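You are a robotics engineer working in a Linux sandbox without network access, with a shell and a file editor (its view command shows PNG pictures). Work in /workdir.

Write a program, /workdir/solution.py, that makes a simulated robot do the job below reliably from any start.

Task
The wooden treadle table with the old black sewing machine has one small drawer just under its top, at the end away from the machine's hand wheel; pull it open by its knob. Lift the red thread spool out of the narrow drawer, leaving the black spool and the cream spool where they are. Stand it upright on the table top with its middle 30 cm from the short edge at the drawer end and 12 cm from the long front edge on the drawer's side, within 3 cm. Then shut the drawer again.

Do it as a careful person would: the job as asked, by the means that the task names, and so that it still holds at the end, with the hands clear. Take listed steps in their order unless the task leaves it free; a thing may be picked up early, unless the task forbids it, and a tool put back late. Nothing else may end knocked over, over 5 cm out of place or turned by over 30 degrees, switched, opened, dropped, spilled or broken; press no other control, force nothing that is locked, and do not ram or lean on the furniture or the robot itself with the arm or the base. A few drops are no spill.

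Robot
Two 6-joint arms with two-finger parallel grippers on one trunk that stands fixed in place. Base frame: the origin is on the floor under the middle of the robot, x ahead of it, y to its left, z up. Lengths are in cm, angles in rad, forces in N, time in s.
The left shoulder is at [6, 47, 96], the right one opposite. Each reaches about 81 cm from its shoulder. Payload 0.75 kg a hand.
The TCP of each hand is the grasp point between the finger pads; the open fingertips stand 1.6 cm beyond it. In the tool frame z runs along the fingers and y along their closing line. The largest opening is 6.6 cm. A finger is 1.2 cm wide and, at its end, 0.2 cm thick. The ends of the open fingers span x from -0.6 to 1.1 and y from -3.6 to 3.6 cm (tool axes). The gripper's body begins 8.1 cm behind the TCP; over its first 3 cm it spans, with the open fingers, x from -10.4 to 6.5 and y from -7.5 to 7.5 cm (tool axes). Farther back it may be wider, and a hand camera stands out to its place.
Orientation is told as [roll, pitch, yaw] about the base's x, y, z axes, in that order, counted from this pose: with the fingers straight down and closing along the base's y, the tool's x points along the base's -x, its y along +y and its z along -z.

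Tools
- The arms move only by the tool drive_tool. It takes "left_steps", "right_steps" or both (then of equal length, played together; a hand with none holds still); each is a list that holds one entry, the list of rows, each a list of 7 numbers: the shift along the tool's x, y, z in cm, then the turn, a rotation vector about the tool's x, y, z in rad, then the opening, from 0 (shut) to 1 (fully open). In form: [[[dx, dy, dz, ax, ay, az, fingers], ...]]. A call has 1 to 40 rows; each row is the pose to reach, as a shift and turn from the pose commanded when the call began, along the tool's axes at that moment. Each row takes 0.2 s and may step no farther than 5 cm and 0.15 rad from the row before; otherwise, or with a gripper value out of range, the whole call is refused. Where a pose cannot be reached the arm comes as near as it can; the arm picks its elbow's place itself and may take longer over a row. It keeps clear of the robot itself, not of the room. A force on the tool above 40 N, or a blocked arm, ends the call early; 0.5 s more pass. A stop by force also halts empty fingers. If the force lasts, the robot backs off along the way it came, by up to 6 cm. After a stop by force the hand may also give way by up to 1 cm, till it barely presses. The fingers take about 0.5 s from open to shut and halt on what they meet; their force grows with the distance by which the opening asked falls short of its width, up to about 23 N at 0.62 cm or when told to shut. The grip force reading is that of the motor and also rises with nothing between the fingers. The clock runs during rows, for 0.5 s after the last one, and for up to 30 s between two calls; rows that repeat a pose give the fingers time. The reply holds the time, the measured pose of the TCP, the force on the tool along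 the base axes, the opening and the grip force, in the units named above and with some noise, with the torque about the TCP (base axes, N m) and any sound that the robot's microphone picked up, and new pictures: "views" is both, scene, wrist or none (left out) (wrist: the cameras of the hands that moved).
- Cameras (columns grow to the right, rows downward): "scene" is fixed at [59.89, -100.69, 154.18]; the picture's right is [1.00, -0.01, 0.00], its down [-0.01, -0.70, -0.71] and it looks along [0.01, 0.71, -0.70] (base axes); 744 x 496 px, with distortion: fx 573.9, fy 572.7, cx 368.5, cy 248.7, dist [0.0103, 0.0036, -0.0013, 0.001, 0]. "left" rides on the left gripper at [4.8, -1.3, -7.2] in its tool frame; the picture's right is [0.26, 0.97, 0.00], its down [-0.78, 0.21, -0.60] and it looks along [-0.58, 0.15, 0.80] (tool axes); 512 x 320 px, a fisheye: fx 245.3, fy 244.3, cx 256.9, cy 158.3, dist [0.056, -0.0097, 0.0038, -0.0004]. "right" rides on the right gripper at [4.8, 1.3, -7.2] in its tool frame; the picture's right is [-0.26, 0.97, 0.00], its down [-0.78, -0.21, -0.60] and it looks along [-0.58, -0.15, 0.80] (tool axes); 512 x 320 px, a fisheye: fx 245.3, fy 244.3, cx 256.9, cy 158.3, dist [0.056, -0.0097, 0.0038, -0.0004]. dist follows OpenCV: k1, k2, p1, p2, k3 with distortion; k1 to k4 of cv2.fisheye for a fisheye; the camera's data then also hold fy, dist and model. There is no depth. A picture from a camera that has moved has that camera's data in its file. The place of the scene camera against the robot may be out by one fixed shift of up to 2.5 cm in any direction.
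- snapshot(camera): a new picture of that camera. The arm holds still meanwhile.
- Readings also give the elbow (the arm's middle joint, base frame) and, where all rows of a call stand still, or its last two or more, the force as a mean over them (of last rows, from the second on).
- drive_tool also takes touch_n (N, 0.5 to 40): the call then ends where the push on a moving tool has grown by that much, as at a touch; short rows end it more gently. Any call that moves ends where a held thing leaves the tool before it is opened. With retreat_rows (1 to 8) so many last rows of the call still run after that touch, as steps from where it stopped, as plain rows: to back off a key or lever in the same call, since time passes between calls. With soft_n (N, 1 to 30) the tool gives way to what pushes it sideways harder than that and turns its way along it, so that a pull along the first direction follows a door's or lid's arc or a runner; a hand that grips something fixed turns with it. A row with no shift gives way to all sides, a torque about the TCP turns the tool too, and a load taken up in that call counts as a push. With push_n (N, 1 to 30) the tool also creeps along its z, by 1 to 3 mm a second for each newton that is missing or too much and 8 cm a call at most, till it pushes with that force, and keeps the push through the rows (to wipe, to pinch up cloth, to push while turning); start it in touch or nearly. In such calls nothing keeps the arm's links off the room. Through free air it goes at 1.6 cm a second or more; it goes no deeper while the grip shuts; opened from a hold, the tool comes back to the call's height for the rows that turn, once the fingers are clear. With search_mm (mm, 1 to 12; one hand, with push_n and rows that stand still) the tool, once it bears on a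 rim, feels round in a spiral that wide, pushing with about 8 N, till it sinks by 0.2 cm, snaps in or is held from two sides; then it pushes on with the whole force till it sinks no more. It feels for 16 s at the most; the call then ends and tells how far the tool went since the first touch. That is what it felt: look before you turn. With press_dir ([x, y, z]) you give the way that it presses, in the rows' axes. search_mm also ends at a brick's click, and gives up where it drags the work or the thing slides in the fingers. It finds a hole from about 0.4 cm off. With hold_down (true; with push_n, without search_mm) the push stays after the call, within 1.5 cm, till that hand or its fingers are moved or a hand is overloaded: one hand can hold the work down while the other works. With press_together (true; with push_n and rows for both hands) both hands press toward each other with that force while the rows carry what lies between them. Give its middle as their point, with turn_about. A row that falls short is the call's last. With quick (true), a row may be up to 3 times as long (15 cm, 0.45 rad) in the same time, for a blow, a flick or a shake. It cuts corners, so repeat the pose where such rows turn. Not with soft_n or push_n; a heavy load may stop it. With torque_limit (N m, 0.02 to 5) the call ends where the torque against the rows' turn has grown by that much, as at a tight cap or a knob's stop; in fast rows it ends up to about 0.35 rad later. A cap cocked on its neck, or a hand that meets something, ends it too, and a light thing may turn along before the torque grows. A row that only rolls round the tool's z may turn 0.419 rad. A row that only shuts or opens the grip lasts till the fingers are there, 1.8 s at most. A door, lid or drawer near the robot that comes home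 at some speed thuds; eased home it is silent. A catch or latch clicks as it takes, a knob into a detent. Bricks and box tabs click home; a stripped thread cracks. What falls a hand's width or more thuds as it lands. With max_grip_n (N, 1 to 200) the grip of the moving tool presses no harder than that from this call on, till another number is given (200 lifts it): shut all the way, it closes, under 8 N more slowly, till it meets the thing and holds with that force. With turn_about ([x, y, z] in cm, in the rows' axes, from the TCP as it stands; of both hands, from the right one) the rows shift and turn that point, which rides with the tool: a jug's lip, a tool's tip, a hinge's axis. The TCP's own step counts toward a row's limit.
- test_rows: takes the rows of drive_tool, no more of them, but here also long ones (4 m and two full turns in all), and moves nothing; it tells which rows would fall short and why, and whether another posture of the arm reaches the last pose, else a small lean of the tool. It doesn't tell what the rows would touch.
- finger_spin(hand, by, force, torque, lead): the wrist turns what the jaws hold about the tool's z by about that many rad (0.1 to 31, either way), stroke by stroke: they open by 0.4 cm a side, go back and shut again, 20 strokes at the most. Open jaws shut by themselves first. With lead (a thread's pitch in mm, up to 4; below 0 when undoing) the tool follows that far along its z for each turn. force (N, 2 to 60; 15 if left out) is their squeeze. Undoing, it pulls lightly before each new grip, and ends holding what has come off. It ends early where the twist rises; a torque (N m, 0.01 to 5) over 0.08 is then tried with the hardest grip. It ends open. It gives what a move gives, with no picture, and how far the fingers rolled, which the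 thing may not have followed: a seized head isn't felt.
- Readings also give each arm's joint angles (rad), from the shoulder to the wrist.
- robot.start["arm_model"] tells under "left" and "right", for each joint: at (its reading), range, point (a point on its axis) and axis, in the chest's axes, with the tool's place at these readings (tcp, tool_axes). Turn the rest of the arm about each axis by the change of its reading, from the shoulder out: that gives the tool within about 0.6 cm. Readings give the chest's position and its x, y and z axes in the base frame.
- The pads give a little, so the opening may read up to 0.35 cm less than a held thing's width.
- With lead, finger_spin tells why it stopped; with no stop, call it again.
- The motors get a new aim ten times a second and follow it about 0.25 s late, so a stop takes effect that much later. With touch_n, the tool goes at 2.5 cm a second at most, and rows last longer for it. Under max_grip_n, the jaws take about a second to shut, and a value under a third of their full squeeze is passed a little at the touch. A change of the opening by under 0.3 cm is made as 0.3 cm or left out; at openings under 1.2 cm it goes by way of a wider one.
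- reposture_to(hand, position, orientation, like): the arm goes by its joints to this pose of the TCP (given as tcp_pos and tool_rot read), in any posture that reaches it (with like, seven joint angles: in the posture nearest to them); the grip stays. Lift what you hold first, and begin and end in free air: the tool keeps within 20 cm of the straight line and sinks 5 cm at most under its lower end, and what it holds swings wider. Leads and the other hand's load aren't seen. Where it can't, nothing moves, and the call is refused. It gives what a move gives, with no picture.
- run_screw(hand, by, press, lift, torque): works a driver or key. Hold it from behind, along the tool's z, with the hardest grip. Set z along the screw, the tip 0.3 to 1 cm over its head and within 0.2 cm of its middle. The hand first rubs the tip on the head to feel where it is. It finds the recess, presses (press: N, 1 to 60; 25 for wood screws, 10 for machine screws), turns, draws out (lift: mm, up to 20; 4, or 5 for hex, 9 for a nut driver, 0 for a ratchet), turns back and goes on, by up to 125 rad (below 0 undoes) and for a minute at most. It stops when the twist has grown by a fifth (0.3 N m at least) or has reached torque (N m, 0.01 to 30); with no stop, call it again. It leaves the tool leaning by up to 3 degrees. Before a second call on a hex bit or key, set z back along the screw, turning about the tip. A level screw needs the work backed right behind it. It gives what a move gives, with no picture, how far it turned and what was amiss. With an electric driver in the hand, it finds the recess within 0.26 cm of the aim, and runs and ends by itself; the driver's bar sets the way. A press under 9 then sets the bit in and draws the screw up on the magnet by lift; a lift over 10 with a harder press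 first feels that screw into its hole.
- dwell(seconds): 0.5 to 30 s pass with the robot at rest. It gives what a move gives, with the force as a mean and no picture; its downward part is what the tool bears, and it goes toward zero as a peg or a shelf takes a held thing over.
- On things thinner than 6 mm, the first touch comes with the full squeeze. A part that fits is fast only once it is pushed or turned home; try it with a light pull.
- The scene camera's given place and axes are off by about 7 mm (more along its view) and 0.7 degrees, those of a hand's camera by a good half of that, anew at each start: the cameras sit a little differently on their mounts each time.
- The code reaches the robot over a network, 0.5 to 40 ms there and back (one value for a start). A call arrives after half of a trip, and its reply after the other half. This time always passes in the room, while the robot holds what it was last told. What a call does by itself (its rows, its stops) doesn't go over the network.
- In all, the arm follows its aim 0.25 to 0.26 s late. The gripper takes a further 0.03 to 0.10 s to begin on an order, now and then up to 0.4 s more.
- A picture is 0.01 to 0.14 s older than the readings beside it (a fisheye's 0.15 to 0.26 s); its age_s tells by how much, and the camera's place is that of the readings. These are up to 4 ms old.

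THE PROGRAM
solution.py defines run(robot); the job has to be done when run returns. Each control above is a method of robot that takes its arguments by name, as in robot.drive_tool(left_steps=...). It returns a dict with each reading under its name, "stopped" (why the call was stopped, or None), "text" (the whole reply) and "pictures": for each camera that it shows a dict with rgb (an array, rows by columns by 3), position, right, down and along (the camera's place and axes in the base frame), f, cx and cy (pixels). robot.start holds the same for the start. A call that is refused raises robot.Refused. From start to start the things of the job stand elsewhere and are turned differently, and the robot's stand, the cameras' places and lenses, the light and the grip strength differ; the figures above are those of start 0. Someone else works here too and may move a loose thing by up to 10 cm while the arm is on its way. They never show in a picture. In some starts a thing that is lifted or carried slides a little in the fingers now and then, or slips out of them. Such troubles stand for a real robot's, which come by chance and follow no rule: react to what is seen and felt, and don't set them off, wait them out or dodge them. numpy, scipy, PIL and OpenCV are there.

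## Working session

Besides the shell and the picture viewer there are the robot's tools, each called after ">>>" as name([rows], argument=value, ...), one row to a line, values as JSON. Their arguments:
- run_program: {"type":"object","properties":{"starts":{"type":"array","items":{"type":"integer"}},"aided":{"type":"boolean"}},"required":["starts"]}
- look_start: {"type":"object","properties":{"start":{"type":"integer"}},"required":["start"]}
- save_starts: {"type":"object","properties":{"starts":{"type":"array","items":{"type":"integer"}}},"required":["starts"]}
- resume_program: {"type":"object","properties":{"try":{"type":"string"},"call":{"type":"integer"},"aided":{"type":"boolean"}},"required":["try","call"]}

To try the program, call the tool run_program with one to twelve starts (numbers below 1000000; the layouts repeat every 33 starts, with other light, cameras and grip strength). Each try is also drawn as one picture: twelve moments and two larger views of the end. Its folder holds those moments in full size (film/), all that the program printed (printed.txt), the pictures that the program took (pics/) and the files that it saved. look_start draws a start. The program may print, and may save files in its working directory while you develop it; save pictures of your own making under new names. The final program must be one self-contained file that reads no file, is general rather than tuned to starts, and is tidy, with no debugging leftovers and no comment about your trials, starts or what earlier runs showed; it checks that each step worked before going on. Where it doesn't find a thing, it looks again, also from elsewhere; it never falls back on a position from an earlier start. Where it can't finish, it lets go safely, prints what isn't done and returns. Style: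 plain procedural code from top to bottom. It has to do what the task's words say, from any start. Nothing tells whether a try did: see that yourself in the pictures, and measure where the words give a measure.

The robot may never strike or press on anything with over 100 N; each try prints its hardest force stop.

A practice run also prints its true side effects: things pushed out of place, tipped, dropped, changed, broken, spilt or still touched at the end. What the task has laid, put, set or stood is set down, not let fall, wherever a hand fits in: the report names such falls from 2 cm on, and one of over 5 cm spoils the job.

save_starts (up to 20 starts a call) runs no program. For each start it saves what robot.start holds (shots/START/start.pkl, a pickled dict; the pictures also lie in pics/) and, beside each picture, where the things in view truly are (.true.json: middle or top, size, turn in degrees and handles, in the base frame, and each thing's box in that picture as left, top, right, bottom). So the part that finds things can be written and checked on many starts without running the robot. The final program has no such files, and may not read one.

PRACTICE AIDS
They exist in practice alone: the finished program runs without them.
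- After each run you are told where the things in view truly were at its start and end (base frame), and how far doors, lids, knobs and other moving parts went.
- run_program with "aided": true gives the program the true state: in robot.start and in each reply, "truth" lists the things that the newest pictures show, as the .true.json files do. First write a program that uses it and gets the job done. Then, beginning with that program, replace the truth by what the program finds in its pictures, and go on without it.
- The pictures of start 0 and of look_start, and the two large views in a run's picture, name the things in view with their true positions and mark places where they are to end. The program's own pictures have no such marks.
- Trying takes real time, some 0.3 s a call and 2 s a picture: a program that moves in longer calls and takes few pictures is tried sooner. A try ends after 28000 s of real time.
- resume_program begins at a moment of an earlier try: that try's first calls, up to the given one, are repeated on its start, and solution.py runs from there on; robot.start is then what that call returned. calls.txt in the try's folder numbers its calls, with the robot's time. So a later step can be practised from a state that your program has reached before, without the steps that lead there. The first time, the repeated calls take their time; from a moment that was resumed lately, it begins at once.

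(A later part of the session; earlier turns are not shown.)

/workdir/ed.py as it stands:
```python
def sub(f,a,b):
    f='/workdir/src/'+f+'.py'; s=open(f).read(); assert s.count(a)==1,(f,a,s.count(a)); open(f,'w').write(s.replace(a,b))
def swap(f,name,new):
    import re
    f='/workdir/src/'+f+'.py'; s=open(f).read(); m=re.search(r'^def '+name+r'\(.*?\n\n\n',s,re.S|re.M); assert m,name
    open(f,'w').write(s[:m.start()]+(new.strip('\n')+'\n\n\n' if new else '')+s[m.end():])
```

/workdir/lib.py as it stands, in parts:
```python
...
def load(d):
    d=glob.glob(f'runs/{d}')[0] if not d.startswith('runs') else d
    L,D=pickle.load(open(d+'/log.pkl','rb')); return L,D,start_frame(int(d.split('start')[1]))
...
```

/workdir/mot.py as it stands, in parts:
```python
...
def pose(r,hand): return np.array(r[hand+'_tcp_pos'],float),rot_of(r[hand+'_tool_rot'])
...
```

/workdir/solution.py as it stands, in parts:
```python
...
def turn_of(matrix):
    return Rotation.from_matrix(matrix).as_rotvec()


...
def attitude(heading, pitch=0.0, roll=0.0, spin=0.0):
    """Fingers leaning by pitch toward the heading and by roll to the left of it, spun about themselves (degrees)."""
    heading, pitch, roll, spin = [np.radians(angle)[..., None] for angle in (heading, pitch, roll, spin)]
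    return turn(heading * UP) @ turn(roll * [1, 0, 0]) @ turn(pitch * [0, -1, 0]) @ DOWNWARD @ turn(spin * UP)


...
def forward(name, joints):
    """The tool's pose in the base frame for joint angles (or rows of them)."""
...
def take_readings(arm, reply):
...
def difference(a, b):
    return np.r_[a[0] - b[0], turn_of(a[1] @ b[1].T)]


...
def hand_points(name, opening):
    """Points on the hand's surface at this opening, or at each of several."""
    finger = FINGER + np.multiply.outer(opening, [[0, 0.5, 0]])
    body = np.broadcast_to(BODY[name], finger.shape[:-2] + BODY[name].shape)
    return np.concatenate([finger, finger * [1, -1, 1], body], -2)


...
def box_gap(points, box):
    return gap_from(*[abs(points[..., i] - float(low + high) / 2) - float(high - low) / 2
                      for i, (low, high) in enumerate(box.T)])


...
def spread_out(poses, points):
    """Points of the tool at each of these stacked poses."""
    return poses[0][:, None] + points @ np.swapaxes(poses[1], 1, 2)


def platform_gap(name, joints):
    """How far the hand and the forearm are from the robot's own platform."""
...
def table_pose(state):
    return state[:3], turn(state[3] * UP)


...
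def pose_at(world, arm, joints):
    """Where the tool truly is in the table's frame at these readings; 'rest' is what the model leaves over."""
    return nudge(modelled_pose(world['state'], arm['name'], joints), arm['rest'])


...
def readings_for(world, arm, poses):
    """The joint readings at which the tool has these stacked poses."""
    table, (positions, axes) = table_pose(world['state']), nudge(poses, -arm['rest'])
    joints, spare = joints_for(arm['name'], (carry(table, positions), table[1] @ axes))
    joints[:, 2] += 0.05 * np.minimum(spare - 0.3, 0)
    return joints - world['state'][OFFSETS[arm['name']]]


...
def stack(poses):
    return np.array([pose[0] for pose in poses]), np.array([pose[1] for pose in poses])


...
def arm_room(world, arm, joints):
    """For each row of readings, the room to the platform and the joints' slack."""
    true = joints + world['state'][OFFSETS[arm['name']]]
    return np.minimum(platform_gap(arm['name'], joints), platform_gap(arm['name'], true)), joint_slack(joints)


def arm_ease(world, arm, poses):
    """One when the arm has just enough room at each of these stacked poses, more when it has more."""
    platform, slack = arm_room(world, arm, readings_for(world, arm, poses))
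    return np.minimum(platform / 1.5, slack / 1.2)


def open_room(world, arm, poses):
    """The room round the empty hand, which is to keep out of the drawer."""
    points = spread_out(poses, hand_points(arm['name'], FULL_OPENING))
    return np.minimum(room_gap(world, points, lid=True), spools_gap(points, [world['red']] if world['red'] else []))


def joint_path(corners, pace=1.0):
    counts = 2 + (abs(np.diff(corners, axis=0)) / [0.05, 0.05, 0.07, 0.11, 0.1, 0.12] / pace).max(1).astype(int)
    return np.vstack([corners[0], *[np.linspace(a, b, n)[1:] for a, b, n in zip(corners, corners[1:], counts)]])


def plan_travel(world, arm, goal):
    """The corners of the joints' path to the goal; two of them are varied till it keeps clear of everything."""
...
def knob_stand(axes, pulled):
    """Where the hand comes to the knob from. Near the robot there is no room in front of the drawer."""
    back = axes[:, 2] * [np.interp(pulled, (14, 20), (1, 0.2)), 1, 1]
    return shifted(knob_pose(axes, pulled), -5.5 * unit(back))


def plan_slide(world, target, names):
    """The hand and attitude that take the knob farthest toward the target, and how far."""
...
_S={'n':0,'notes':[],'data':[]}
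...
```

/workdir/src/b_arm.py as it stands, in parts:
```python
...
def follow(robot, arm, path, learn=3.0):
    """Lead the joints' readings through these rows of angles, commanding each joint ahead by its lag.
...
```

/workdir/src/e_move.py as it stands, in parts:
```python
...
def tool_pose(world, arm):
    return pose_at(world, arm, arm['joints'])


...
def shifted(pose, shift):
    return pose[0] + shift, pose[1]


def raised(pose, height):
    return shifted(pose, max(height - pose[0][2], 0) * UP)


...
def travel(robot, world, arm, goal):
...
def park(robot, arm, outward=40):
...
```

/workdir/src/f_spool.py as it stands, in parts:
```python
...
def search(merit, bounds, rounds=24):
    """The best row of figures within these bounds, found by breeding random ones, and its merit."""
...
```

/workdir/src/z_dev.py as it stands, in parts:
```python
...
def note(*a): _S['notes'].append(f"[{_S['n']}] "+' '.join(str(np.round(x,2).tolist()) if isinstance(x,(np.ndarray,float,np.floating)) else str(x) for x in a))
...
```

```bash
cd /workdir && cat > s32.py <<'EOF'
import pickle,numpy as np
import solution as S
np.set_printoptions(linewidth=200,suppress=True,precision=2)
out=pickle.load(open('fr.pkl','rb'))
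def jac(name,q):
    p=S.forward(name,q)
    return np.array([S.difference(S.forward(name,q+1e-5*e),p)/1e-5 for e in np.eye(6)]).T*np.array([.01]*3+[1]*3)[:,None]
rows=[r for run,rs in out[::3] for r in rs if not r['slid'] and not r['stop'] and r['n']<12 and (abs(r['dq'])>0.003).all()]
print(len(rows))
Js=[jac(r['h'],r['q']) for r in rows]; Y=np.array([r['F'][:3] for r in rows])
def test(label,M):
    X=np.array([np.c_[m*np.sign(r['dq']),m] for m,r in zip(M,rows)]).reshape(-1,12)
    c=np.linalg.lstsq(X,Y.ravel(),rcond=None)[0]; res=Y.ravel()-X@c
    print(label,c,'rms',Y.std().round(2),res.std().round(2),np.median(abs(res)).round(2))
test('force only',[np.linalg.pinv(J[:3].T) for J in Js])
for w in (1,0.3,0.1,0.03):
  for lam in (1e-6,1e-4,1e-3,1e-2):
    W=np.array([1,1,1,w,w,w])[:,None]
    test(f'w {w} lam {lam}',[np.linalg.solve((W*J)@(W*J).T+lam*np.eye(6),W*J)[:3] for J in Js])
EOF
timeout 550 python3 s32.py
```

```text
1154
force only [ 2.18e-01 -2.98e+00 -2.23e+00 -4.99e-02 -3.33e-01 -8.57e+08 -2.72e-02  9.30e-01  1.61e-02  2.63e-01  6.18e-01 -4.55e+08] rms 10.3 3.19 1.19
w 1 lam 1e-06 [-0.35 -3.19 -1.25  0.02 -0.5  -0.08  0.18  0.56  0.04 -0.27  0.33 -0.22] rms 10.3 2.43 0.96
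w 1 lam 0.0001 [-0.35 -3.19 -1.28  0.01 -0.5  -0.08  0.18  0.57  0.05 -0.26  0.32 -0.21] rms 10.3 2.41 0.94
w 1 lam 0.001 [-0.34 -3.18 -1.51 -0.04 -0.49 -0.1   0.11  0.64  0.09 -0.19  0.23 -0.13] rms 10.3 2.3 0.86
w 1 lam 0.01 [-0.16 -3.1  -3.16 -0.39 -0.49 -0.32 -0.23  0.98  0.34  0.22 -0.07  0.31] rms 10.3 2.67 1.2
w 0.3 lam 1e-06 [-0.35 -3.19 -1.25  0.02 -0.5  -0.08  0.18  0.56  0.04 -0.27  0.33 -0.22] rms 10.3 2.43 0.96
w 0.3 lam 0.0001 [-0.35 -3.19 -1.29  0.01 -0.5  -0.08  0.18  0.58  0.05 -0.27  0.32 -0.21] rms 10.3 2.4 0.93
w 0.3 lam 0.001 [-0.32 -3.16 -1.57 -0.05 -0.5  -0.1   0.08  0.66  0.1  -0.15  0.19 -0.08] rms 10.3 2.29 0.84
w 0.3 lam 0.01 [-0.09 -3.23 -3.12 -0.34 -0.61 -0.31 -0.48  0.94  0.27  0.64 -0.07  0.57] rms 10.3 2.58 1.1
w 0.1 lam 1e-06 [-0.35 -3.19 -1.25  0.02 -0.5  -0.08  0.18  0.57  0.04 -0.27  0.33 -0.22] rms 10.3 2.43 0.96
w 0.1 lam 0.0001 [-0.33 -3.16 -1.36 -0.   -0.51 -0.09  0.15  0.6   0.06 -0.24  0.27 -0.18] rms 10.3 2.36 0.9
w 0.1 lam 0.001 [-0.19 -3.02 -1.88 -0.1  -0.57 -0.1  -0.25  0.74  0.15  0.31  0.06  0.27] rms 10.3 2.32 0.86
w 0.1 lam 0.01 [ 0.06 -3.44 -3.13  0.68 -0.48  0.32 -0.34  1.   -0.01  0.96  0.85  0.33] rms 10.3 2.84 1.12
w 0.03 lam 1e-06 [-0.35 -3.19 -1.26  0.02 -0.5  -0.08  0.18  0.57  0.05 -0.27  0.33 -0.22] rms 10.3 2.42 0.95
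w 0.03 lam 0.0001 [-0.19 -2.98 -1.77 -0.08 -0.57 -0.08 -0.26  0.72  0.14  0.33  0.08  0.26] rms 10.3 2.33 0.85
w 0.03 lam 0.001 [ 0.07 -2.99 -2.27  0.17 -0.26  0.23 -0.23  0.91  0.02  0.54  0.72  0.32] rms 10.3 2.84 1.06
w 0.03 lam 0.01 [ 0.16 -3.54 -3.12  0.71 -0.41  2.49 -0.14  1.05 -0.06  0.46  0.83  1.74] rms 10.3 3.09 1.26
```

```bash
cd /workdir && cat > s33.py <<'EOF'
import pickle,numpy as np,sys
import solution as S
np.set_printoptions(linewidth=200,suppress=True,precision=1)
TAU=np.array([35,320,130,0,50,8.]); OFF=np.array([0,57,0,0,0,0.])
def force(name,q,dq):
    base=S.forward(name,q)
    cols=[]
    for e in np.eye(6):
        p=S.forward(name,q+1e-5*e); cols.append(np.c_[p[0]-base[0],S.turn_of(p[1]@np.swapaxes(base[1],1,2))]/1e-5)
    JT=np.stack(cols,1)
    return np.linalg.solve(JT,(OFF-TAU*np.sign(dq))[...,None])[:,:3,0]
for run in sys.argv[1:]:
    marks=pickle.load(open(f'runs/{run}/marks.pkl','rb')); w=pickle.loads(marks[min(marks)])
    print(run,w['state'][:4])
    for a,b in ((0,5),(5,12),(12,18),(18,22.5),(22.5,18),(18,12),(12,5),(5,0)):
      for name in S.HANDS:
        arm=w['arms'][name]; res=[]
        for pitch in range(15,51,5):
            for roll in range(-72,73,9):
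                axes=S.attitude(0,pitch,roll); st=np.linspace(a,b,5)
                poses=S.stack([pl(axes,p) for pl in (S.knob_pose,S.knob_stand) for p in st])
                hand=S.spread_out(poses,S.hand_points(name,4.6))
                ease=np.minimum(S.box_gap(hand,S.TOP).min(1)/1.2,S.arm_ease(w,arm,poses)); ease=min(ease[:6].min(),ease[-1],S.box_gap(hand[0],S.PANEL-[a,0,0]).min()/0.5)
                if ease<0.8: continue
                q=S.readings_for(w,arm,(poses[0][:5],poses[1][:5])); F=force(name,q,np.gradient(q,axis=0))
                pull=S.table_pose(w['state'])[1][:,0]*np.sign(b-a)*4
                res.append((np.linalg.norm(F+pull,axis=1).max(),ease,pitch,roll))
        if res:
            res=np.array(sorted(res)); print('  ',a,b,name,len(res),'least',res[0],'easiest',res[res[:,1].argmax()],'most',res[-1])
EOF
timeout 550 python3 s33.py 071_start601 071_start610 069_start452
```

```text
071_start601 [42.  16.7 75.9  0.3]
   0 5 left 2 least [ 21.7   0.9  45.  -18. ] easiest [23.2  1.1 45.  -9. ] most [23.2  1.1 45.  -9. ]
   5 12 left 16 least [ 19.3   0.8  20.  -36. ] easiest [ 20.3   2.3  25.  -18. ] most [28.1  1.2 15.   0. ]
   5 12 right 9 least [22.6  1.1 35.  54. ] easiest [29.6  1.3 25.   9. ] most [32.2  0.9 20.   9. ]
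   12 18 left 3 least [20.5  1.  15.  -9. ] easiest [23.   1.2 15.   0. ] most [23.   1.2 15.   0. ]
   12 18 right 12 least [20.3  0.9 30.  54. ] easiest [20.9  2.  20.  54. ] most [25.2  0.9 15.   9. ]
   18 22.5 right 2 least [19.6  1.2 15.  63. ] easiest [19.6  1.2 15.  63. ] most [19.7  1.  15.  72. ]
   22.5 18 right 2 least [16.4  1.2 15.  63. ] easiest [16.4  1.2 15.  63. ] most [16.5  1.  15.  72. ]
   18 12 left 3 least [16.7  1.  15.  -9. ] easiest [18.7  1.2 15.   0. ] most [24.5  0.9 20.   0. ]
   18 12 right 12 least [17.1  0.9 30.  54. ] easiest [17.6  2.  20.  54. ] most [21.4  0.9 15.   9. ]
   12 5 left 16 least [ 15.9   0.8  20.  -36. ] easiest [ 16.7   2.3  25.  -18. ] most [23.6  1.2 15.   0. ]
   12 5 right 9 least [19.2  1.1 35.  54. ] easiest [25.1  1.3 25.   9. ] most [27.3  0.9 20.   9. ]
   5 0 left 2 least [ 17.9   0.9  45.  -18. ] easiest [19.1  1.1 45.  -9. ] most [19.1  1.1 45.  -9. ]
071_start610 [42.3 11.8 76.   0.4]
   0 5 right 5 least [23.9  1.2 50.   9. ] easiest [24.9  1.3 45.   0. ] most [26.7  0.9 40.   0. ]
   5 12 left 10 least [ 21.    1.1  15.  -27. ] easiest [ 22.7   2.   20.  -18. ] most [30.3  1.1 15.  -9. ]
   5 12 right 22 least [21.1  1.1 35.  54. ] easiest [26.   2.3 25.   0. ] most [30.9  1.2 20.  -9. ]
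   12 18 left 3 least [ 21.4   0.9  15.  -18. ] easiest [24.6  1.2 15.  -9. ] most [24.7  0.8 20.  -9. ]
   12 18 right 21 least [19.3  0.8 35.  63. ] easiest [20.   2.1 20.  54. ] most [23.4  1.1 15.   0. ]
   18 22.5 right 7 least [18.7  1.  25.  72. ] easiest [18.9  1.4 20.  63. ] most [19.2  0.9 15.  45. ]
   22.5 18 right 7 least [15.5  1.  25.  72. ] easiest [15.7  1.4 20.  63. ] most [16.   0.9 15.  45. ]
   18 12 left 3 least [ 22.8   0.9  15.  -18. ] easiest [26.8  1.2 15.  -9. ] most [27.2  0.8 20.  -9. ]
   18 12 right 21 least [16.2  0.8 35.  63. ] easiest [16.8  2.1 20.  54. ] most [19.8  1.1 15.   0. ]
   12 5 left 10 least [ 17.2   1.1  15.  -27. ] easiest [ 18.6   2.   20.  -18. ] most [25.4  1.1 15.  -9. ]
   12 5 right 22 least [17.9  1.1 35.  54. ] easiest [22.1  2.3 25.   0. ] most [26.1  1.2 20.  -9. ]
   5 0 right 5 least [20.2  1.2 50.   9. ] easiest [20.9  1.3 45.   0. ] most [22.6  0.9 40.   0. ]
069_start452 [52.4 13.8 75.8 -0.4]
   0 5 left 6 least [22.8  1.4 50.   0. ] easiest [22.8  1.4 50.   0. ] most [24.2  0.9 45.  18. ]
   5 12 left 42 least [ 20.2   0.9  50.  -63. ] easiest [24.4  2.3 25.   9. ] most [30.4  0.9 20.  27. ]
   5 12 right 1 least [24.   0.9 20.  36. ] easiest [24.   0.9 20.  36. ] most [24.   0.9 20.  36. ]
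   12 18 left 41 least [ 18.8   1.2  45.  -63. ] easiest [ 19.5   2.3  25.  -54. ] most [24.6  0.9 15.  27. ]
   18 22.5 left 22 least [ 12.2   1.   25.  -72. ] easiest [ 18.6   2.2  25.  -63. ] most [ 19.4   1.2  15.  -27. ]
   22.5 18 left 22 least [ 15.   1.  25. -72.] easiest [ 15.5   2.2  25.  -63. ] most [ 16.6   1.2  30.  -45. ]
   18 12 left 41 least [ 15.7   1.2  45.  -63. ] easiest [ 16.5   2.3  25.  -36. ] most [20.8  0.9 15.  27. ]
   12 5 left 42 least [ 17.    0.9  50.  -63. ] easiest [20.7  2.3 25.   9. ] most [25.7  0.9 20.  27. ]
   12 5 right 1 least [24.2  0.9 20.  36. ] easiest [24.2  0.9 20.  36. ] most [24.2  0.9 20.  36. ]
   5 0 left 6 least [19.3  1.4 50.   0. ] easiest [19.3  1.4 50.   0. ] most [20.3  0.9 45.  18. ]
```

```bash
cd /workdir && grep -n "^\[2[5-8][0-9]\]" runs/071_start606/notes.txt | cut -c1-200 | sed -n 1,40p; python3 - <<'EOF'
import pickle,numpy as np
import solution as S
np.set_printoptions(linewidth=200,suppress=True,precision=2)
log,data=pickle.load(open('runs/071_start606/log.pkl','rb'))
TAU=np.array([35,320,130,0,50,8.])
prev=None
for i in range(257,282):
    n,k,r=log[i]
    if 'right_joint angles' not in r: continue
    q=np.delete(r['right_joint angles'],2)
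    if prev is not None:
        J=np.array([S.difference(S.forward('right',q+1e-5*e),S.forward('right',q))/1e-5 for e in np.eye(6)])
        F=np.linalg.solve(J,-TAU*np.sign(q-prev))[:3]
        print(i,n,len(k.get('right_steps',[[]])[0]),q,r['right_tcp_pos'],'F',r['right_ft_force'],'pred',F,'gap',S.platform_gap('right',q[None]),'STOP' if r.get('stopped') else '', r.get('right_gripper_width'))
    prev=q
print(log[261][2]['text'][:900])
EOF
```

```text
309:[251] look right x [-0.01, 0.0, -0.08, 0.0, -0.11, -0.22, -0.0] share 0.84 sd [0.09, 0.09, 0.04] pulled 22.55 chi 0.33
310:[251] vantage [-18.0, -8.38, 12.0] seen 0.99 ease 3.36 swing 0.58 z [-0.17, 0.0, -0.98]
311:[251] path right [-14.54, -9.35, 3.91] lack 0.0
312:[253] look right x [0.08, -0.06, -0.03, 0.0, -0.02, 0.05, 0.01] share 0.86 sd [0.09, 0.09, 0.08] pulled 22.56 chi 0.23
313:[253] vantage [-14.0, -9.38, 3.5] seen 0.94 ease 1.19 swing 0.74 z [0.5, 0.0, -0.87]
314:[253] path right [-6.16, -10.34, -0.47] lack 0.0
315:[255] look right x [-0.14, -0.06, -0.06, -0.13, 0.06, 0.07, 0.0] share 0.88 sd [0.15, 0.07, 0.05] pulled 22.56 chi 0.42
316:[255] vantage [-11.0, -13.88, 3.0] seen 0.76 ease 1.49 swing 2.56 z [0.32, 0.56, -0.77]
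317:[255] path right [-5.96, -7.08, 0.46] lack 0.0
318:[257] look right x [-0.02, 0.15, -0.06, 0.15, 0.25, 0.05, 0.0] share 0.6899999976158142 sd [0.2, 0.1, 0.1] pulled 22.56 chi 0.67
319:[257] standing [-7.19, -14.02, 66.07, -1.8] [5.41, -14.22, 17.44, -5.41]
320:[257] red in drawer [-7.19, -14.02, -6.8, 0.0, 0.0, 1.0, 66.07, -1.8] [-20.79, -14.13, -6.8, 0.0, 0.0, 1.0, 3.24, 0.73]
321:[257] slide plan right 10.02
322:[257] slide plan right 10.02
323:[257] path right [-23.04, -16.78, -4.7] lack 5.44
324:[260] look right x [0.06, 0.06, 0.09, 0.27, 0.02, -0.13, 0.0] share 0.88 sd [0.06, 0.05, 0.04] pulled 22.56 chi 0.48
325:[262] look right x [-0.04, 0.06, -0.0, 0.16, 0.09, -0.02, -0.0] share 0.87 sd [0.05, 0.05, 0.04] pulled 22.56 chi 0.22
326:[264] look right x [0.04, -0.0, 0.01, 0.11, 0.03, -0.13, -0.0] share 0.87 sd [0.06, 0.05, 0.04] pulled 22.55 chi 0.11
327:[267] at knob [5.08, -4.48, 6.32, 0.07, -0.12, -0.09]
328:[268] knob 0.0 [4.87, -4.54, 6.27, 0.07, -0.12, -0.08]
329:[272] look right x [-0.36, 0.05, 0.0, 0.19, -0.03, -0.06, -0.0] share 0.9 sd [0.06, 0.05, 0.05] pulled 22.55 chi 2.55
330:[272] slide plan right 10.02
331:[272] slide plan right 10.02
332:[272] path right [-23.04, -16.78, -4.7] lack 0.0
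333:[274] look right x [-0.22, -0.09, -0.14, -0.16, 0.29, 0.04, -0.0] share 0.69 sd [0.07, 0.06, 0.09] pulled 22.55 chi 1.37
334:[276] at knob [-0.08, -0.06, -0.05, 0.0, -0.01, 0.0]
335:[277] knob 2.12 [-0.11, -0.1, -0.2, -0.01, -0.0, 0.0]
336:[278]   slid 0.8 0.45 2.12 [-10.1, -11.7, 17.8] 
337:[279]   slid 11.68 11.49 2.12 [-11.0, -14.1, 15.7] 
338:[280]   slid 11.98 11.87 2.12 [-12.2, -13.4, 16.0] 
339:[281]   slid 12.28 12.1 2.12 [-12.1, -14.4, 14.9] 
340:[282]   slid 12.58 12.39 2.12 [-13.0, -13.0, 15.7] 
341:[287] look right x [0.01, 0.05, 0.11, 0.27, -0.03, -0.21, -0.05] share 0.67 sd [0.21, 0.08, 0.1] pulled 10.11 chi 0.62
342:[287] slide plan right 1.12
343:[287] slide plan right 1.12
344:[287] path right [-13.51, -11.38, -2.36] lack 0.02
259 drive_tool 14 [ 0.73  0.84  2.23  2.32  1.2  -1.74] [27.67, -9.06, 75.13] F [23.2, 22.4, 17.9] pred [2.99 0.91 8.86] gap [2.5]  6.07
261 drive_tool 9 [ 0.73  0.84  2.23  2.31  1.2  -1.75] [27.64, -9.06, 75.33] F [-1.3, -4.8, 5.2] pred [  2.57   3.82 -14.46] gap [2.51] STOP 6.53
263 drive_tool 8 [ 0.73  0.84  2.23  2.31  1.19 -1.75] [27.61, -9.08, 75.14] F [17.5, 16.1, 24.3] pred [ 0.25 -1.58 -0.52] gap [2.45]  6.19
265 drive_tool 9 [ 0.74  0.83  2.24  2.32  1.18 -1.75] [27.59, -9.07, 75.14] F [22.0, 14.7, 23.0] pred [  4.2    2.01 -14.49] gap [2.4]  6.17
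266 drive_tool 11 [ 0.74  0.85  2.22  2.34  1.16 -1.73] [28.23, -9.17, 74.37] F [1.8, -0.2, -0.9] pred [-5.7  -3.62 13.15] gap [2.83] STOP 4.47
267 drive_tool 10 [ 0.74  0.85  2.21  2.36  1.16 -1.73] [28.87, -8.82, 74.44] F [4.1, 5.3, -3.3] pred [-4.18 -5.55 13.05] gap [3.38] STOP 4.58
268 drive_tool 3 [ 0.73  0.85  2.21  2.35  1.16 -1.73] [28.72, -8.97, 74.33] F [3.2, 3.1, -2.6] pred [ 2.72  4.05 -2.18] gap [3.3]  0.0
269 drive_tool 3 [ 0.74  0.82  2.21  2.34  1.18 -1.71] [28.88, -8.22, 76.18] F [-1.9, -1.7, 16.9] pred [  2.33   0.74 -10.94] gap [3.47]  4.33
270 drive_tool 7 [ 0.74  0.81  2.24  2.29  1.19 -1.71] [27.27, -8.88, 76.25] F [-2.6, -3.1, 5.4] pred [  4.18   5.6  -13.07] gap [2.31] STOP 4.51
271 drive_tool 3 [ 0.74  0.79  2.24  2.29  1.2  -1.71] [27.41, -8.56, 77.12] F [-4.0, -7.2, 11.8] pred [  2.26   0.63 -11.16] gap [2.41]  6.32
273 drive_tool 23 [ 0.76  0.89  2.26  2.27  1.11 -1.7 ] [24.48, -10.66, 71.3] F [-3.4, -5.1, 10.0] pred [3.12 1.18 8.64] gap [1.03]  6.57
275 drive_tool 5 [ 0.87  0.98  2.17  2.4   1.12 -1.71] [23.34, -7.72, 68.98] F [-2.7, -4.7, 12.2] pred [-0.88 -2.98 14.77] gap [2.28]  4.58
276 drive_tool 3 [ 0.91  1.    2.14  2.43  1.11 -1.71] [22.8, -6.57, 68.34] F [-4.2, -7.4, 11.2] pred [-2.51 -5.21 13.59] gap [1.58]  4.58
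277 drive_tool 3 [ 0.91  1.    2.13  2.43  1.1  -1.7 ] [22.79, -6.59, 68.21] F [-5.4, -7.8, 8.6] pred [-3.57 -4.58  2.29] gap [1.6]  2.12
278 drive_tool 4 [ 0.89  1.    2.12  2.39  1.09 -1.68] [23.21, -6.47, 68.18] F [-10.1, -11.7, 17.8] pred [-4.57 -3.79  2.29] gap [2.2]  2.12
279 drive_tool 16 [ 0.75  1.06  1.74  2.1   0.88 -1.39] [33.88, -2.6, 67.91] F [-11.0, -14.1, 15.7] pred [-7.78 -6.52 12.16] gap [10.31]  2.12
280 drive_tool 3 [ 0.75  1.06  1.73  2.09  0.88 -1.38] [34.2, -2.47, 67.89] F [-12.2, -13.4, 16.0] pred [-7.89 -6.59 12.15] gap [10.65]  2.12
281 drive_tool 3 [ 0.75  1.06  1.72  2.08  0.88 -1.38] [34.4, -2.41, 67.9] F [-12.1, -14.4, 14.9] pred [-7.97 -6.64 12.13] gap [10.85]  2.12
t: 646.5
left_tcp_pos: [31.55, 40.26, 106.7]
left_tool_rot: [-0.009, -0.019, 0.002]
left_ft_force: [-0.1, 0.2, 0.3]
left_wrist_torque: [-0.03, 0.0, -0.02]
left_gripper_width: 6.59
left_grasp_force: 0.0
left_joint angles: [0.255, -0.326, 0.0, 1.885, 0.003, 1.562, 0.255]
left_elbow: [2.21, 47.99, 126.3]
right_tcp_pos: [27.64, -9.06, 75.33]
right_tool_rot: [1.236, -0.216, 0.047]
right_ft_force: [-1.3, -4.8, 5.2]
right_wrist_torque: [-0.54, 0.05, -0.15]
right_gripper_width: 6.53
right_grasp_force: 0.1
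right_joint angles: [0.733, 0.838, 0.0, 2.232, 2.313, 1.196, -1.745]
right_elbow: [25.48, -29.41, 111.69]
right joints allow a turn about the tool's z of: [2.793, -1.222]
chest position: [-0.01, 0.0, 95.99]
chest axes: [[1.0, -0.0001, 0.0001], [0.0001, 1.0, 0.0001], [-0.0001, -0.0001, 1.0]]
stops so far: 1, the hardest at 45 N
stopped in row 9 (right hand): the force on the tool passed its limi
```

```bash
cd /workdir && python3 - <<'EOF'
import glob,re,os,numpy as np
L=[]
for d in sorted(glob.glob('runs/0[4-7]*_start*')):
    if int(d[5:8])<46 or not os.path.exists(d+'/notes.txt'): continue
    for m in re.finditer(r'^\[(\d+)\] path (\w+) (\[.*\]) lack (\S+)',open(d+'/notes.txt').read(),re.M):
        L.append((float(m[4]),d[5:],int(m[1]),m[2],m[3]))
v=np.array([l[0] for l in L]); print(len(v),[(t,int((v>t).sum())) for t in (0.03,0.1,0.3,1,3,10)])
for l in sorted(L)[::-1][:32]: print(l)
EOF
sed -n '/^def joint_path/,/^def park/p' src/e_move.py
```

```text
3155 [(0.03, 4), (0.1, 2), (0.3, 2), (1, 1), (3, 1), (10, 0)]
(5.44, '071_start606', 257, 'right', '[-23.04, -16.78, -4.7]')
(0.89, '071_start606', 56, 'right', '[-7.6, -14.13, 4.29]')
(0.06, '053_start144', 63, 'right', '[-7.51, -14.59, 5.64]')
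(0.04, '060_start220', 58, 'right', '[-7.73, -14.65, 4.41]')
(0.03, '071_start601', 66, 'right', '[-7.88, -14.21, 5.09]')
(0.03, '062_start315', 114, 'left', '[-22.87, -8.63, -2.06]')
(0.03, '062_start314', 44, 'right', '[-19.56, -16.76, -4.71]')
(0.03, '053_start162', 121, 'left', '[-22.86, -8.63, -2.06]')
(0.03, '053_start149', 229, 'right', '[-16.21, -12.18, -2.43]')
(0.02, '071_start606', 287, 'right', '[-13.51, -11.38, -2.36]')
(0.02, '069_start474', 273, 'right', '[-13.46, -11.38, -2.36]')
(0.02, '069_start466', 337, 'left', '[-22.79, -8.63, -2.06]')
(0.02, '069_start433', 311, 'left', '[-22.83, -8.63, -2.06]')
(0.02, '067_start334', 284, 'left', '[-22.84, -8.63, -2.06]')
(0.02, '061_start306', 93, 'left', '[-22.87, -8.63, -2.06]')
(0.02, '061_start301', 260, 'left', '[-22.85, -8.63, -2.06]')
(0.02, '060_start187', 25, 'right', '[-11.68, -16.61, -4.78]')
(0.02, '053_start151', 118, 'right', '[-14.2, -11.38, -2.66]')
(0.02, '053_start136', 276, 'left', '[-22.87, -8.63, -2.06]')
(0.01, '069_start551', 189, 'right', '[4.48, -22.14, 8.21]')
(0.01, '067_start331', 43, 'right', '[-19.58, -16.76, -4.71]')
(0.01, '062_start322', 93, 'left', '[-22.87, -8.63, -2.06]')
(0.01, '061_start305', 150, 'left', '[-22.9, -8.63, -2.06]')
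(0.01, '061_start304', 63, 'right', '[-7.85, -13.97, 4.42]')
(0.01, '053_start162', 42, 'left', '[-5.7, -12.58, 5.45]')
(0.01, '053_start151', 22, 'right', '[-9.88, -16.34, -4.92]')
(0.01, '053_start136', 43, 'left', '[-5.65, -12.85, 5.08]')
(0.01, '053_start107', 158, 'left', '[-22.9, -8.63, -2.06]')
(0.01, '052_start173', 158, 'left', '[-22.88, -8.63, -2.06]')
(0.01, '052_start140', 161, 'left', '[-22.75, -8.63, -2.06]')
(0.0, '072_start610', 18, 'right', '[-4.37, -13.82, 0.91]')
(0.0, '072_start610', 16, 'right', '[-4.23, -10.94, -0.49]')
def joint_path(corners, pace=1.0):
    counts = 2 + (abs(np.diff(corners, axis=0)) / [0.05, 0.05, 0.07, 0.11, 0.1, 0.12] / pace).max(1).astype(int)
    return np.vstack([corners[0], *[np.linspace(a, b, n)[1:] for a, b, n in zip(corners, corners[1:], counts)]])


def plan_travel(world, arm, goal):
    """The corners of the joints' path to the goal; two of them are varied till it keeps clear of everything."""
    here, rng = tool_pose(world, arm), np.random.default_rng(0)
    ends = np.array([arm['joints'], readings_for(world, arm, stack([goal]))[0]])

    def rated(places):
        path = joint_path(np.insert(ends, 1, places, axis=0))
        poses = pose_at(world, arm, path)
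        gone = np.r_[0, np.cumsum(np.linalg.norm(np.diff(poses[0], axis=0), axis=1))]
        lack = 0.0
        for wanted, room in zip((2.5, 3.0, 1.0), (open_room(world, arm, poses), *arm_room(world, arm, path))):
            growing = np.minimum(room[0] + 0.03 * wanted * gone, room[-1] + 0.03 * wanted * (gone[-1] - gone))
            lack += np.square(np.maximum(np.minimum(growing - 0.15, wanted) - room, 0)).sum()
        return lack + 0.001 * len(path), lack, places

    guesses = [[shifted(raised(pose, height), -back * pose[1][:, 2]) for pose in (here, goal)]
               for height in (-20, 1, 5, 10, 18) for back in (0, 4)]
    best = min((rated(readings_for(world, arm, stack(guess))) for guess in guesses), key=lambda way: way[0])
    for _ in range(500 if best[1] > 0.03 else 0):
        change = rng.normal(size=(2, 6)) * [0.1, 0.1, 0.12, 0.3, 0.2, 0.3] * rng.uniform(0, 1, (2, 1))**2 * 2
        best = min(best, rated(best[2] + change), key=lambda way: way[0])
    note('path', arm['name'], goal[0], 'lack', best[1])  # DEV
    return np.insert(ends, 1, best[2], axis=0)


def travel(robot, world, arm, goal):
    for pace in (1.0, 0.5, 0.3, 0.3, 0.3):
        stopped = follow(robot, arm, joint_path(plan_travel(world, arm, goal), pace))
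        if stopped: note('TRAVEL STOPPED', stopped)  # DEV
        if not stopped:
            return
    raise Unfinished('the arm was stopped on its way: ' + stopped)


def park(robot, arm, outward=40):
```

```bash
cd /workdir && grep -n "mark\|^\[5[0-9]\]\|^\[6[0-9]\]" runs/071_start606/notes.txt | grep -v "coax plan\|look" | cut -c1-170 | head -30; cat > s34.py <<'EOF'
import pickle,numpy as np,time,sys
import solution as S
np.set_printoptions(linewidth=200,suppress=True,precision=2)
log,data=pickle.load(open('runs/071_start606/log.pkl','rb')); marks=pickle.load(open('runs/071_start606/marks.pkl','rb'))
def case(i):
    w=pickle.loads(marks[max([m for m in marks if m<=i] or [min(marks)])]); arm=w['arms']['right']
    j=max(k for k in range(i+1) if 'right_joint angles' in log[k][2]); S.take_readings(arm,log[j][2])
    if i==257:
        w['others']=[]; _,axes,far=S.plan_slide(w,0.0,['right'],*([0] if S.plan_slide.__code__.co_argcount>3 else [])); goal=S.knob_stand(axes,w['pulled'])
    else:
        w['others']=[]; w['red']=None
        j=min(k for k in range(i+1,400) if log[k][0]=='snapshot')-1; q=np.delete(log[j][2]['right_joint angles'],2); goal=S.pose_at(w,arm,q)
    return w,arm,goal
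if __name__=='__main__':
  for i in (257,56):
    w,arm,goal=case(i); t=time.time(); c=S.plan_travel(w,arm,goal); print(S._S['notes'][-1],round(time.time()-t,1)); print(c)
    path=S.joint_path(c); print(S.open_room(w,arm,S.pose_at(w,arm,path))); print(S.arm_room(w,arm,path)[0])
EOF
python3 s34.py
```

```text
44:[50]   slid 4.04 3.65 2.08 [7.8, 12.8, -23.7] 
45:[51]   slid 4.34 3.66 2.08 [11.9, 18.0, -27.3] 
47:[56] vantage [-9.0, -14.38, 13.0] seen 0.96 ease 3.97 swing 2.73 z [-0.06, 0.55, -0.84]
48:[56] path right [-7.6, -14.13, 4.29] lack 0.89
50:[59] vantage [-18.0, -8.38, 12.0] seen 0.99 ease 3.36 swing 0.58 z [-0.17, 0.0, -0.98]
51:[59] path right [-14.55, -9.34, 3.93] lack 0.0
53:[61] vantage [-14.0, -9.38, 3.5] seen 0.94 ease 1.19 swing 0.74 z [0.5, 0.0, -0.87]
54:[61] path right [-6.16, -10.34, -0.46] lack 0.0
56:[63] vantage [-11.0, -13.88, 3.0] seen 0.76 ease 1.49 swing 2.56 z [0.32, 0.56, -0.77]
57:[63] path right [-5.97, -7.08, 0.46] lack 0.0
59:[65] standing [-6.96, -14.08, 72.67, -1.65] [5.67, -8.51, 53.81, 45.69] [5.22, -14.05, 26.58, -5.05]
60:[65] red in drawer [5.67, -8.51, -6.8, 0.0, 0.0, 1.0, 53.81, 45.69] [5.67, -8.51, -6.8, 0.0, 0.0, 1.0, 53.81, 45.69]
61:[65] mark
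70:[65] coax choice right 0.17 0.6 [8.19, 60.53, 89.45, 1.22, 0.8, 0.66, 0.63, 22.16, -12.92]
71:[65] path right [-1.98, -11.15, 3.99] lack 0.0
104:[97] mark
147:[129] mark
189:[160] mark
232:[190] mark
275:[218] mark
306:[249] mark
371:[320] mark
[0] path right [-22.89, -16.77, -4.7] lack 0.0 1.2
[[ 0.92  0.84  1.47  0.97  0.35 -1.35]
 [ 0.62  0.56  1.78  1.12  0.6  -1.56]
 [ 0.52  0.8   2.07  1.28  0.54 -1.31]
 [ 0.72  0.91  2.23  2.14  1.1  -1.65]]
[2.12 2.18 2.65 3.35 4.27 5.33 6.51 5.8  3.93 3.04 4.25 5.54 3.78 2.75 2.31 1.82 1.66 1.56 1.62 1.52]
[10.91 12.07 13.16 14.1  14.83 15.48 16.05 14.57 13.37 12.17 10.85  9.43  7.87  6.45  5.18  4.07  3.13  2.37  1.79  1.42]Traceback (most recent call last):
  File "/workdir/s34.py", line 16, in <module>
    w,arm,goal=case(i); t=time.time(); c=S.plan_travel(w,arm,goal); print(S._S['notes'][-1],round(time.time()-t,1)); print(c)
               ~~~~^^^
  File "/workdir/s34.py", line 12, in case
    j=min(k for k in range(i+1,400) if log[k][0]=='snapshot')-1; q=np.delete(log[j][2]['right_joint angles'],2); goal=S.pose_at(w,arm,q)
      ~~~^^^^^^^^^^^^^^^^^^^^^^^^^^^^^^^^^^^^^^^^^^^^^^^^^^^^
  File "/workdir/s34.py", line 12, in <genexpr>
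    j=min(k for k in range(i+1,400) if log[k][0]=='snapshot')-1; q=np.delete(log[j][2]['right_joint angles'],2); goal=S.pose_at(w,arm,q)
                                       ~~~^^^
IndexError: list index out of range
```

```bash
cd /workdir && cat > /tmp/e.py <<'EOF'
from ed import sub, swap
swap('e_move','plan_travel','''def plan_travel(world, arm, goal):
    """The corners of the joints' path to the goal and its lack of room; two corners are varied till it is clear."""
    here, rng = tool_pose(world, arm), np.random.default_rng(0)
    ends = np.array([arm['joints'], readings_for(world, arm, stack([goal]))[0]])

    def rated(places):
        path = joint_path(np.insert(ends, 1, places, axis=0))
        poses = pose_at(world, arm, path)
        gone = np.r_[0, np.cumsum(np.linalg.norm(np.diff(poses[0], axis=0), axis=1))]
        lack = 0.0
        for wanted, room in zip((2.5, 3.0, 1.0), (open_room(world, arm, poses), *arm_room(world, arm, path))):
            growing = np.minimum(room[0] + 0.03 * wanted * gone, room[-1] + 0.03 * wanted * (gone[-1] - gone))
            lack += np.square(np.maximum(np.minimum(growing - 0.15, wanted) - room, 0)).sum()
        return lack + 0.001 * len(path), lack, places

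    guesses = [[shifted(raised(pose, height), -back * pose[1][:, 2]) for pose in (here, goal)]
               for height in (-20, 1, 5, 10, 18) for back in (0, 4)]
    ways = sorted((rated(readings_for(world, arm, stack(guess))) for guess in guesses), key=itemgetter(0))
    best = ways[0]
    for way in ways:
        for _ in range(500 if way[1] > 0.03 else 0):
            change = rng.normal(size=(2, 6)) * [0.1, 0.1, 0.12, 0.3, 0.2, 0.3] * rng.uniform(0, 1, (2, 1))**2 * 2
            way = min(way, rated(way[2] + change), key=itemgetter(0))
        best = min(best, way, key=itemgetter(0))
        if best[1] < 0.05:
            break
    note('path', arm['name'], goal[0], 'lack', best[1])  # DEV
    return np.insert(ends, 1, best[2], axis=0), best[1]
''')
swap('e_move','travel','''def travel(robot, world, arm, goal):
    """Go to the goal by a clear way, and more slowly once the arm was held up."""
    for pace in (1.0, 0.5, 0.3, 0.3, 0.3):
        corners, lack = plan_travel(world, arm, goal)
        if lack > 0.5:
            park(robot, arm)
            continue
        stopped = follow(robot, arm, joint_path(corners, pace))
        note('arrived', np.linalg.norm(forward(arm['name'], corners[-1])[0] - arm['read'][0]), 'TRAVEL STOPPED' * bool(stopped))  # DEV
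        if not stopped and np.linalg.norm(forward(arm['name'], corners[-1])[0] - arm['read'][0]) < 3.5:
            return
    raise Unfinished('the arm found no clear way')
''')
sub('a_base','from functools import partial\n','from functools import partial\nfrom operator import itemgetter\n')
sub('b_arm','''

class Unfinished''','''# The torque that each joint's friction takes, in N cm.
JOINT_FRICTION = np.array([35.0, 320.0, 130.0, 0.0, 50.0, 8.0])


class Unfinished''') if False else None
EOF
PYTHONPATH=. python3 /tmp/e.py; sed -n 1,16p src/b_arm.py; sed -n '/^def plan_slide/,$p' src/e_move.py; grep -n "key=lambda" src/*.py | cut -c1-170
```

```text
# ---------------------------------------------------------------- the arms

SHOULDER = {'left': np.array([6.0, 47.0, 96.0]), 'right': np.array([6.0, -47.0, 96.0])}
UPPER_ARM, ELBOW_BEND, FOREARM, HAND_LENGTH = 30.585, 0.196, 30.0, 20.0
JOINT_SIGNS = {'left': np.array([-1, 1, 1, -1, 1, -1]), 'right': np.ones(6)}
LINK_TO_TOOL = np.array([[0.0, 0, 1], [0, 1, 0], [-1, 0, 0]])
FULL_OPENING = 6.6
# How far each joint trails its command when it falls (first row) and rises, in rad.
USUAL_LAG = np.array([[-0.003, -0.038, -0.009, -0.003, -0.004, -0.003],
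                      [0.003, 0.004, 0.007, 0.003, 0.004, 0.003]])


class Unfinished(Exception):
    """A step of the job that could not be done."""


def plan_slide(world, target, names):
    """The hand and attitude that take the knob farthest toward the target, and how far."""
    stations, best = np.linspace(world['pulled'], target, 10), (-np.inf,)
    for name in names:
        points = hand_points(name, 4.6)
        for pitch in range(15, 51, 5):
            for roll in range(-72, 73, 9):
                axes = attitude(0, pitch, roll)
                poses = stack([place(axes, pulled) for place in (knob_pose, knob_stand) for pulled in stations])
                hand = spread_out(poses, points)
                ease = np.minimum(box_gap(hand, TOP).min(1) / 1.2, arm_ease(world, world['arms'][name], poses))
                ease = np.minimum(ease, box_gap(hand[0], PANEL - [stations[0], 0, 0]).min() / 0.5)
                ease = np.minimum(np.minimum.accumulate(ease[:10]), np.minimum(ease[10:], ease[10]))
                merit = np.arange(10) / 9 + 3 * np.minimum(ease - 1, 0) + 0.15 * np.minimum(ease, 2)
                merit += 0.2 * (name == world['working']) - 0.001 * abs(roll) + 0.3 * (stations == target)
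                far = 2 + np.argmax(merit[2:])
                if merit[far] > best[0]:
                    best = merit[far], name, axes, stations[far]
    note('slide plan', best[1], best[3])  # DEV
    return best[1:]


def draw_knob(robot, world, arm, far, to_stop):
    """Slide the drawer by its held knob; the last bit goes in small steps, till it is there or meets its stop."""
    held, start = tool_pose(world, arm), world['pulled']
    way, length = np.sign(far - start), abs(far - start)
    aim, done, resting = 0.0, [-1.0, 0.0], False
    while done[-1] < length + (0.3 if to_stop else -0.3) and not resting:
        near = length - done[-1] < 1.8
        aim += 0.8 if aim == 0 else 0.3 if near else length - done[-1] - 1.2
        stopped = go(robot, world, arm, [shifted(held, [-way * aim, 0, 0])], 0.3 if near or aim < 1 else 0.8, 0)
        done.append(way * (held[0] - tool_pose(world, arm)[0])[0])
        note('  slid', aim, done[-1], arm['width'], arm['force'], (stopped or '')[:60])  # DEV
        halted = done[-1] - done[-3] < 0.25 or (done[-1] - done[-2] < 0.15 and done[-1] > length - 0.15)
        resting = stopped or (halted and (done[-1] > 0.7 or aim > 1.8)) or arm['width'] < KNOB_RADIUS
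    if arm['width'] < KNOB_RADIUS:
        set_pull(world, start + way * done[-1] / 2, 1 + done[-1] / 3)
    elif to_stop and resting and done[-1] > length - 1.2:
        set_pull(world, far, 0.1)
    else:
        set_pull(world, start + way * done[-1], 0.4)
    relax(robot, arm)


def slide_drawer(robot, world, target):
    """One go at the knob toward the target."""
    name = plan_slide(world, target, HANDS)[0]
    arm = use_arm(robot, world, name)
    _, axes, far = plan_slide(world, target, [name])
    arm['opening'] = FULL_OPENING
    if not approach(robot, world, arm, knob_stand(axes, world['pulled']))['fits']:
        take_bearings(robot, world, arm)
        return
    arm['opening'] = 4.6
    grip = knob_pose(axes, world['pulled'])
    go(robot, world, arm, [shifted(grip, 0.25 * (knob_stand(axes, world['pulled'])[0] - grip[0]))], 1.0)
    settle(robot, world, arm, grip, 0.25)
    note('at knob', difference(tool_pose(world, arm), grip))  # DEV
    set_fingers(robot, arm, 0.0)
    note('knob', arm['width'], difference(tool_pose(world, arm), grip))  # DEV
    if abs(arm['width'] - 2 * KNOB_RADIUS) < 0.7:
        draw_knob(robot, world, arm, far, far == target)
    set_fingers(robot, arm, 4.6)
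    go(robot, world, arm, [knob_stand(axes, world['pulled'])], 1.5)
    set_fingers(robot, arm, FULL_OPENING)
    look(robot, world, arm)


src/d_see.py:227:    start = np.r_[max(guesses, key=lambda guess: guess[0])[1], np.zeros(4)] / doubt
src/d_spools.py:82:        fit = max((best_spool(world, views, middles, axis, known, reach, red) for axis in axes), key=lambda fit: fit[1])
src/e_move.py:292:    share, (origin, axes) = max(fits, key=lambda fit: fit[0])
src/f_spool.py:19:    found = sorted(find_standing(world, views), key=lambda fit: fit[2])
src/f_spool.py:20:    world['others'] = [fit[0] for fit in sorted(found, key=lambda fit: -fit[1]) if not is_red(fit)][:2]
src/f_spool.py:24:    red = max(fits, key=lambda fit: likelihood(fit) * is_red(fit))
src/f_spool.py:121:    return max((ease_at(world, arm, 45).max(1) for arm in world['arms'].values()), key=lambda ease: ease[-1])
src/f_spool.py:213:    for row, value in sorted((search(merit, choice + rest) for choice in pinch_choices(spool)), key=lambda plan: -plan[1]):
src/f_spool.py:284:                     key=lambda fit: fit[1])
src/g_job.py:15:    name = max(HANDS, key=lambda name: plans[name][0] + 0.1 * (name == world['working']) - 0.25 * arms[name]['misses'])
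src/z_dev.py:31:    found.sort(key=lambda f: np.linalg.norm(f[:3] - tool_pose(world, arm)[0]))
```

```bash
cd /workdir && python3 - <<'EOF'
import glob,re,os,numpy as np
res={0:[],22.5:[]}
for d in sorted(glob.glob('runs/0[4-7]*_start*')):
    if int(d[5:8])<46 or not os.path.exists(d+'/notes.txt'): continue
    L=open(d+'/notes.txt').read().split('\n'); pulled=None; plan=None; last=None
    for l in L:
        m=re.search(r'slide plan \w+ (\S+)',l)
        if m: plan=float(m[1])
        m=re.search(r'  slid (\S+) (\S+) (\S+) \[.*\] (.*)',l)
        if m: last=(float(m[2]),bool(m[4].strip()),l.split(']')[0][1:]); continue
        m=re.search(r'look .* pulled (\S+)',l)
        if m:
            if last and plan in res: res[plan].append((round(last[0]-abs(plan-pulled),2),last[1],d[5:],last[2],float(m[1])))
            last=None; pulled=float(m[1])
for k,v in res.items():
    a=np.array([x[0] for x in v]); print(k,len(v),np.percentile(a,[0,2,10,50,90,100]))
    for x in sorted(v)[:10]: print('   ',x)
    print('  looked',np.percentile([x[4] for x in v],[0,5,50,95,100]))
EOF
```

```text
0 69 [-0.31  -0.22  -0.142  0.13   0.346  0.53 ]
    (-0.31, True, '071_start606', '311', 0.02)
    (-0.22, True, '047_start107', '217', -0.05)
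    (-0.22, True, '052_start247', '561', 0.02)
    (-0.2, True, '069_start445', '304', 0.04)
    (-0.19, True, '053_start144', '313', 0.04)
    (-0.19, True, '061_start309', '290', 0.0)
    (-0.15, True, '053_start133', '195', 0.02)
    (-0.14, True, '069_start441', '297', 0.02)
    (-0.13, False, '053_start138', '271', 0.01)
    (-0.13, True, '067_start331', '224', 0.05)
  looked [-0.2   -0.038  0.01   0.104  0.3  ]
22.5 76 [-0.63  -0.265 -0.005  0.22   0.37   0.43 ]
    (-0.63, False, '069_start466', '34', 22.53)
    (-0.33, False, '052_start247', '34', 22.49)
    (-0.2, False, '062_start317', '19', 22.5)
    (-0.07, False, '071_start601', '61', 22.51)
    (-0.06, False, '069_start474', '53', 22.5)
    (-0.02, False, '069_start441', '56', 22.5)
    (-0.01, False, '053_start149', '59', 22.51)
    (-0.01, False, '061_start308', '44', 22.5)
    (-0.0, False, '053_start138', '59', 22.51)
    (-0.0, False, '062_start318', '34', 22.47)
  looked [22.41   22.4875 22.51   22.6625 22.71  ]
```

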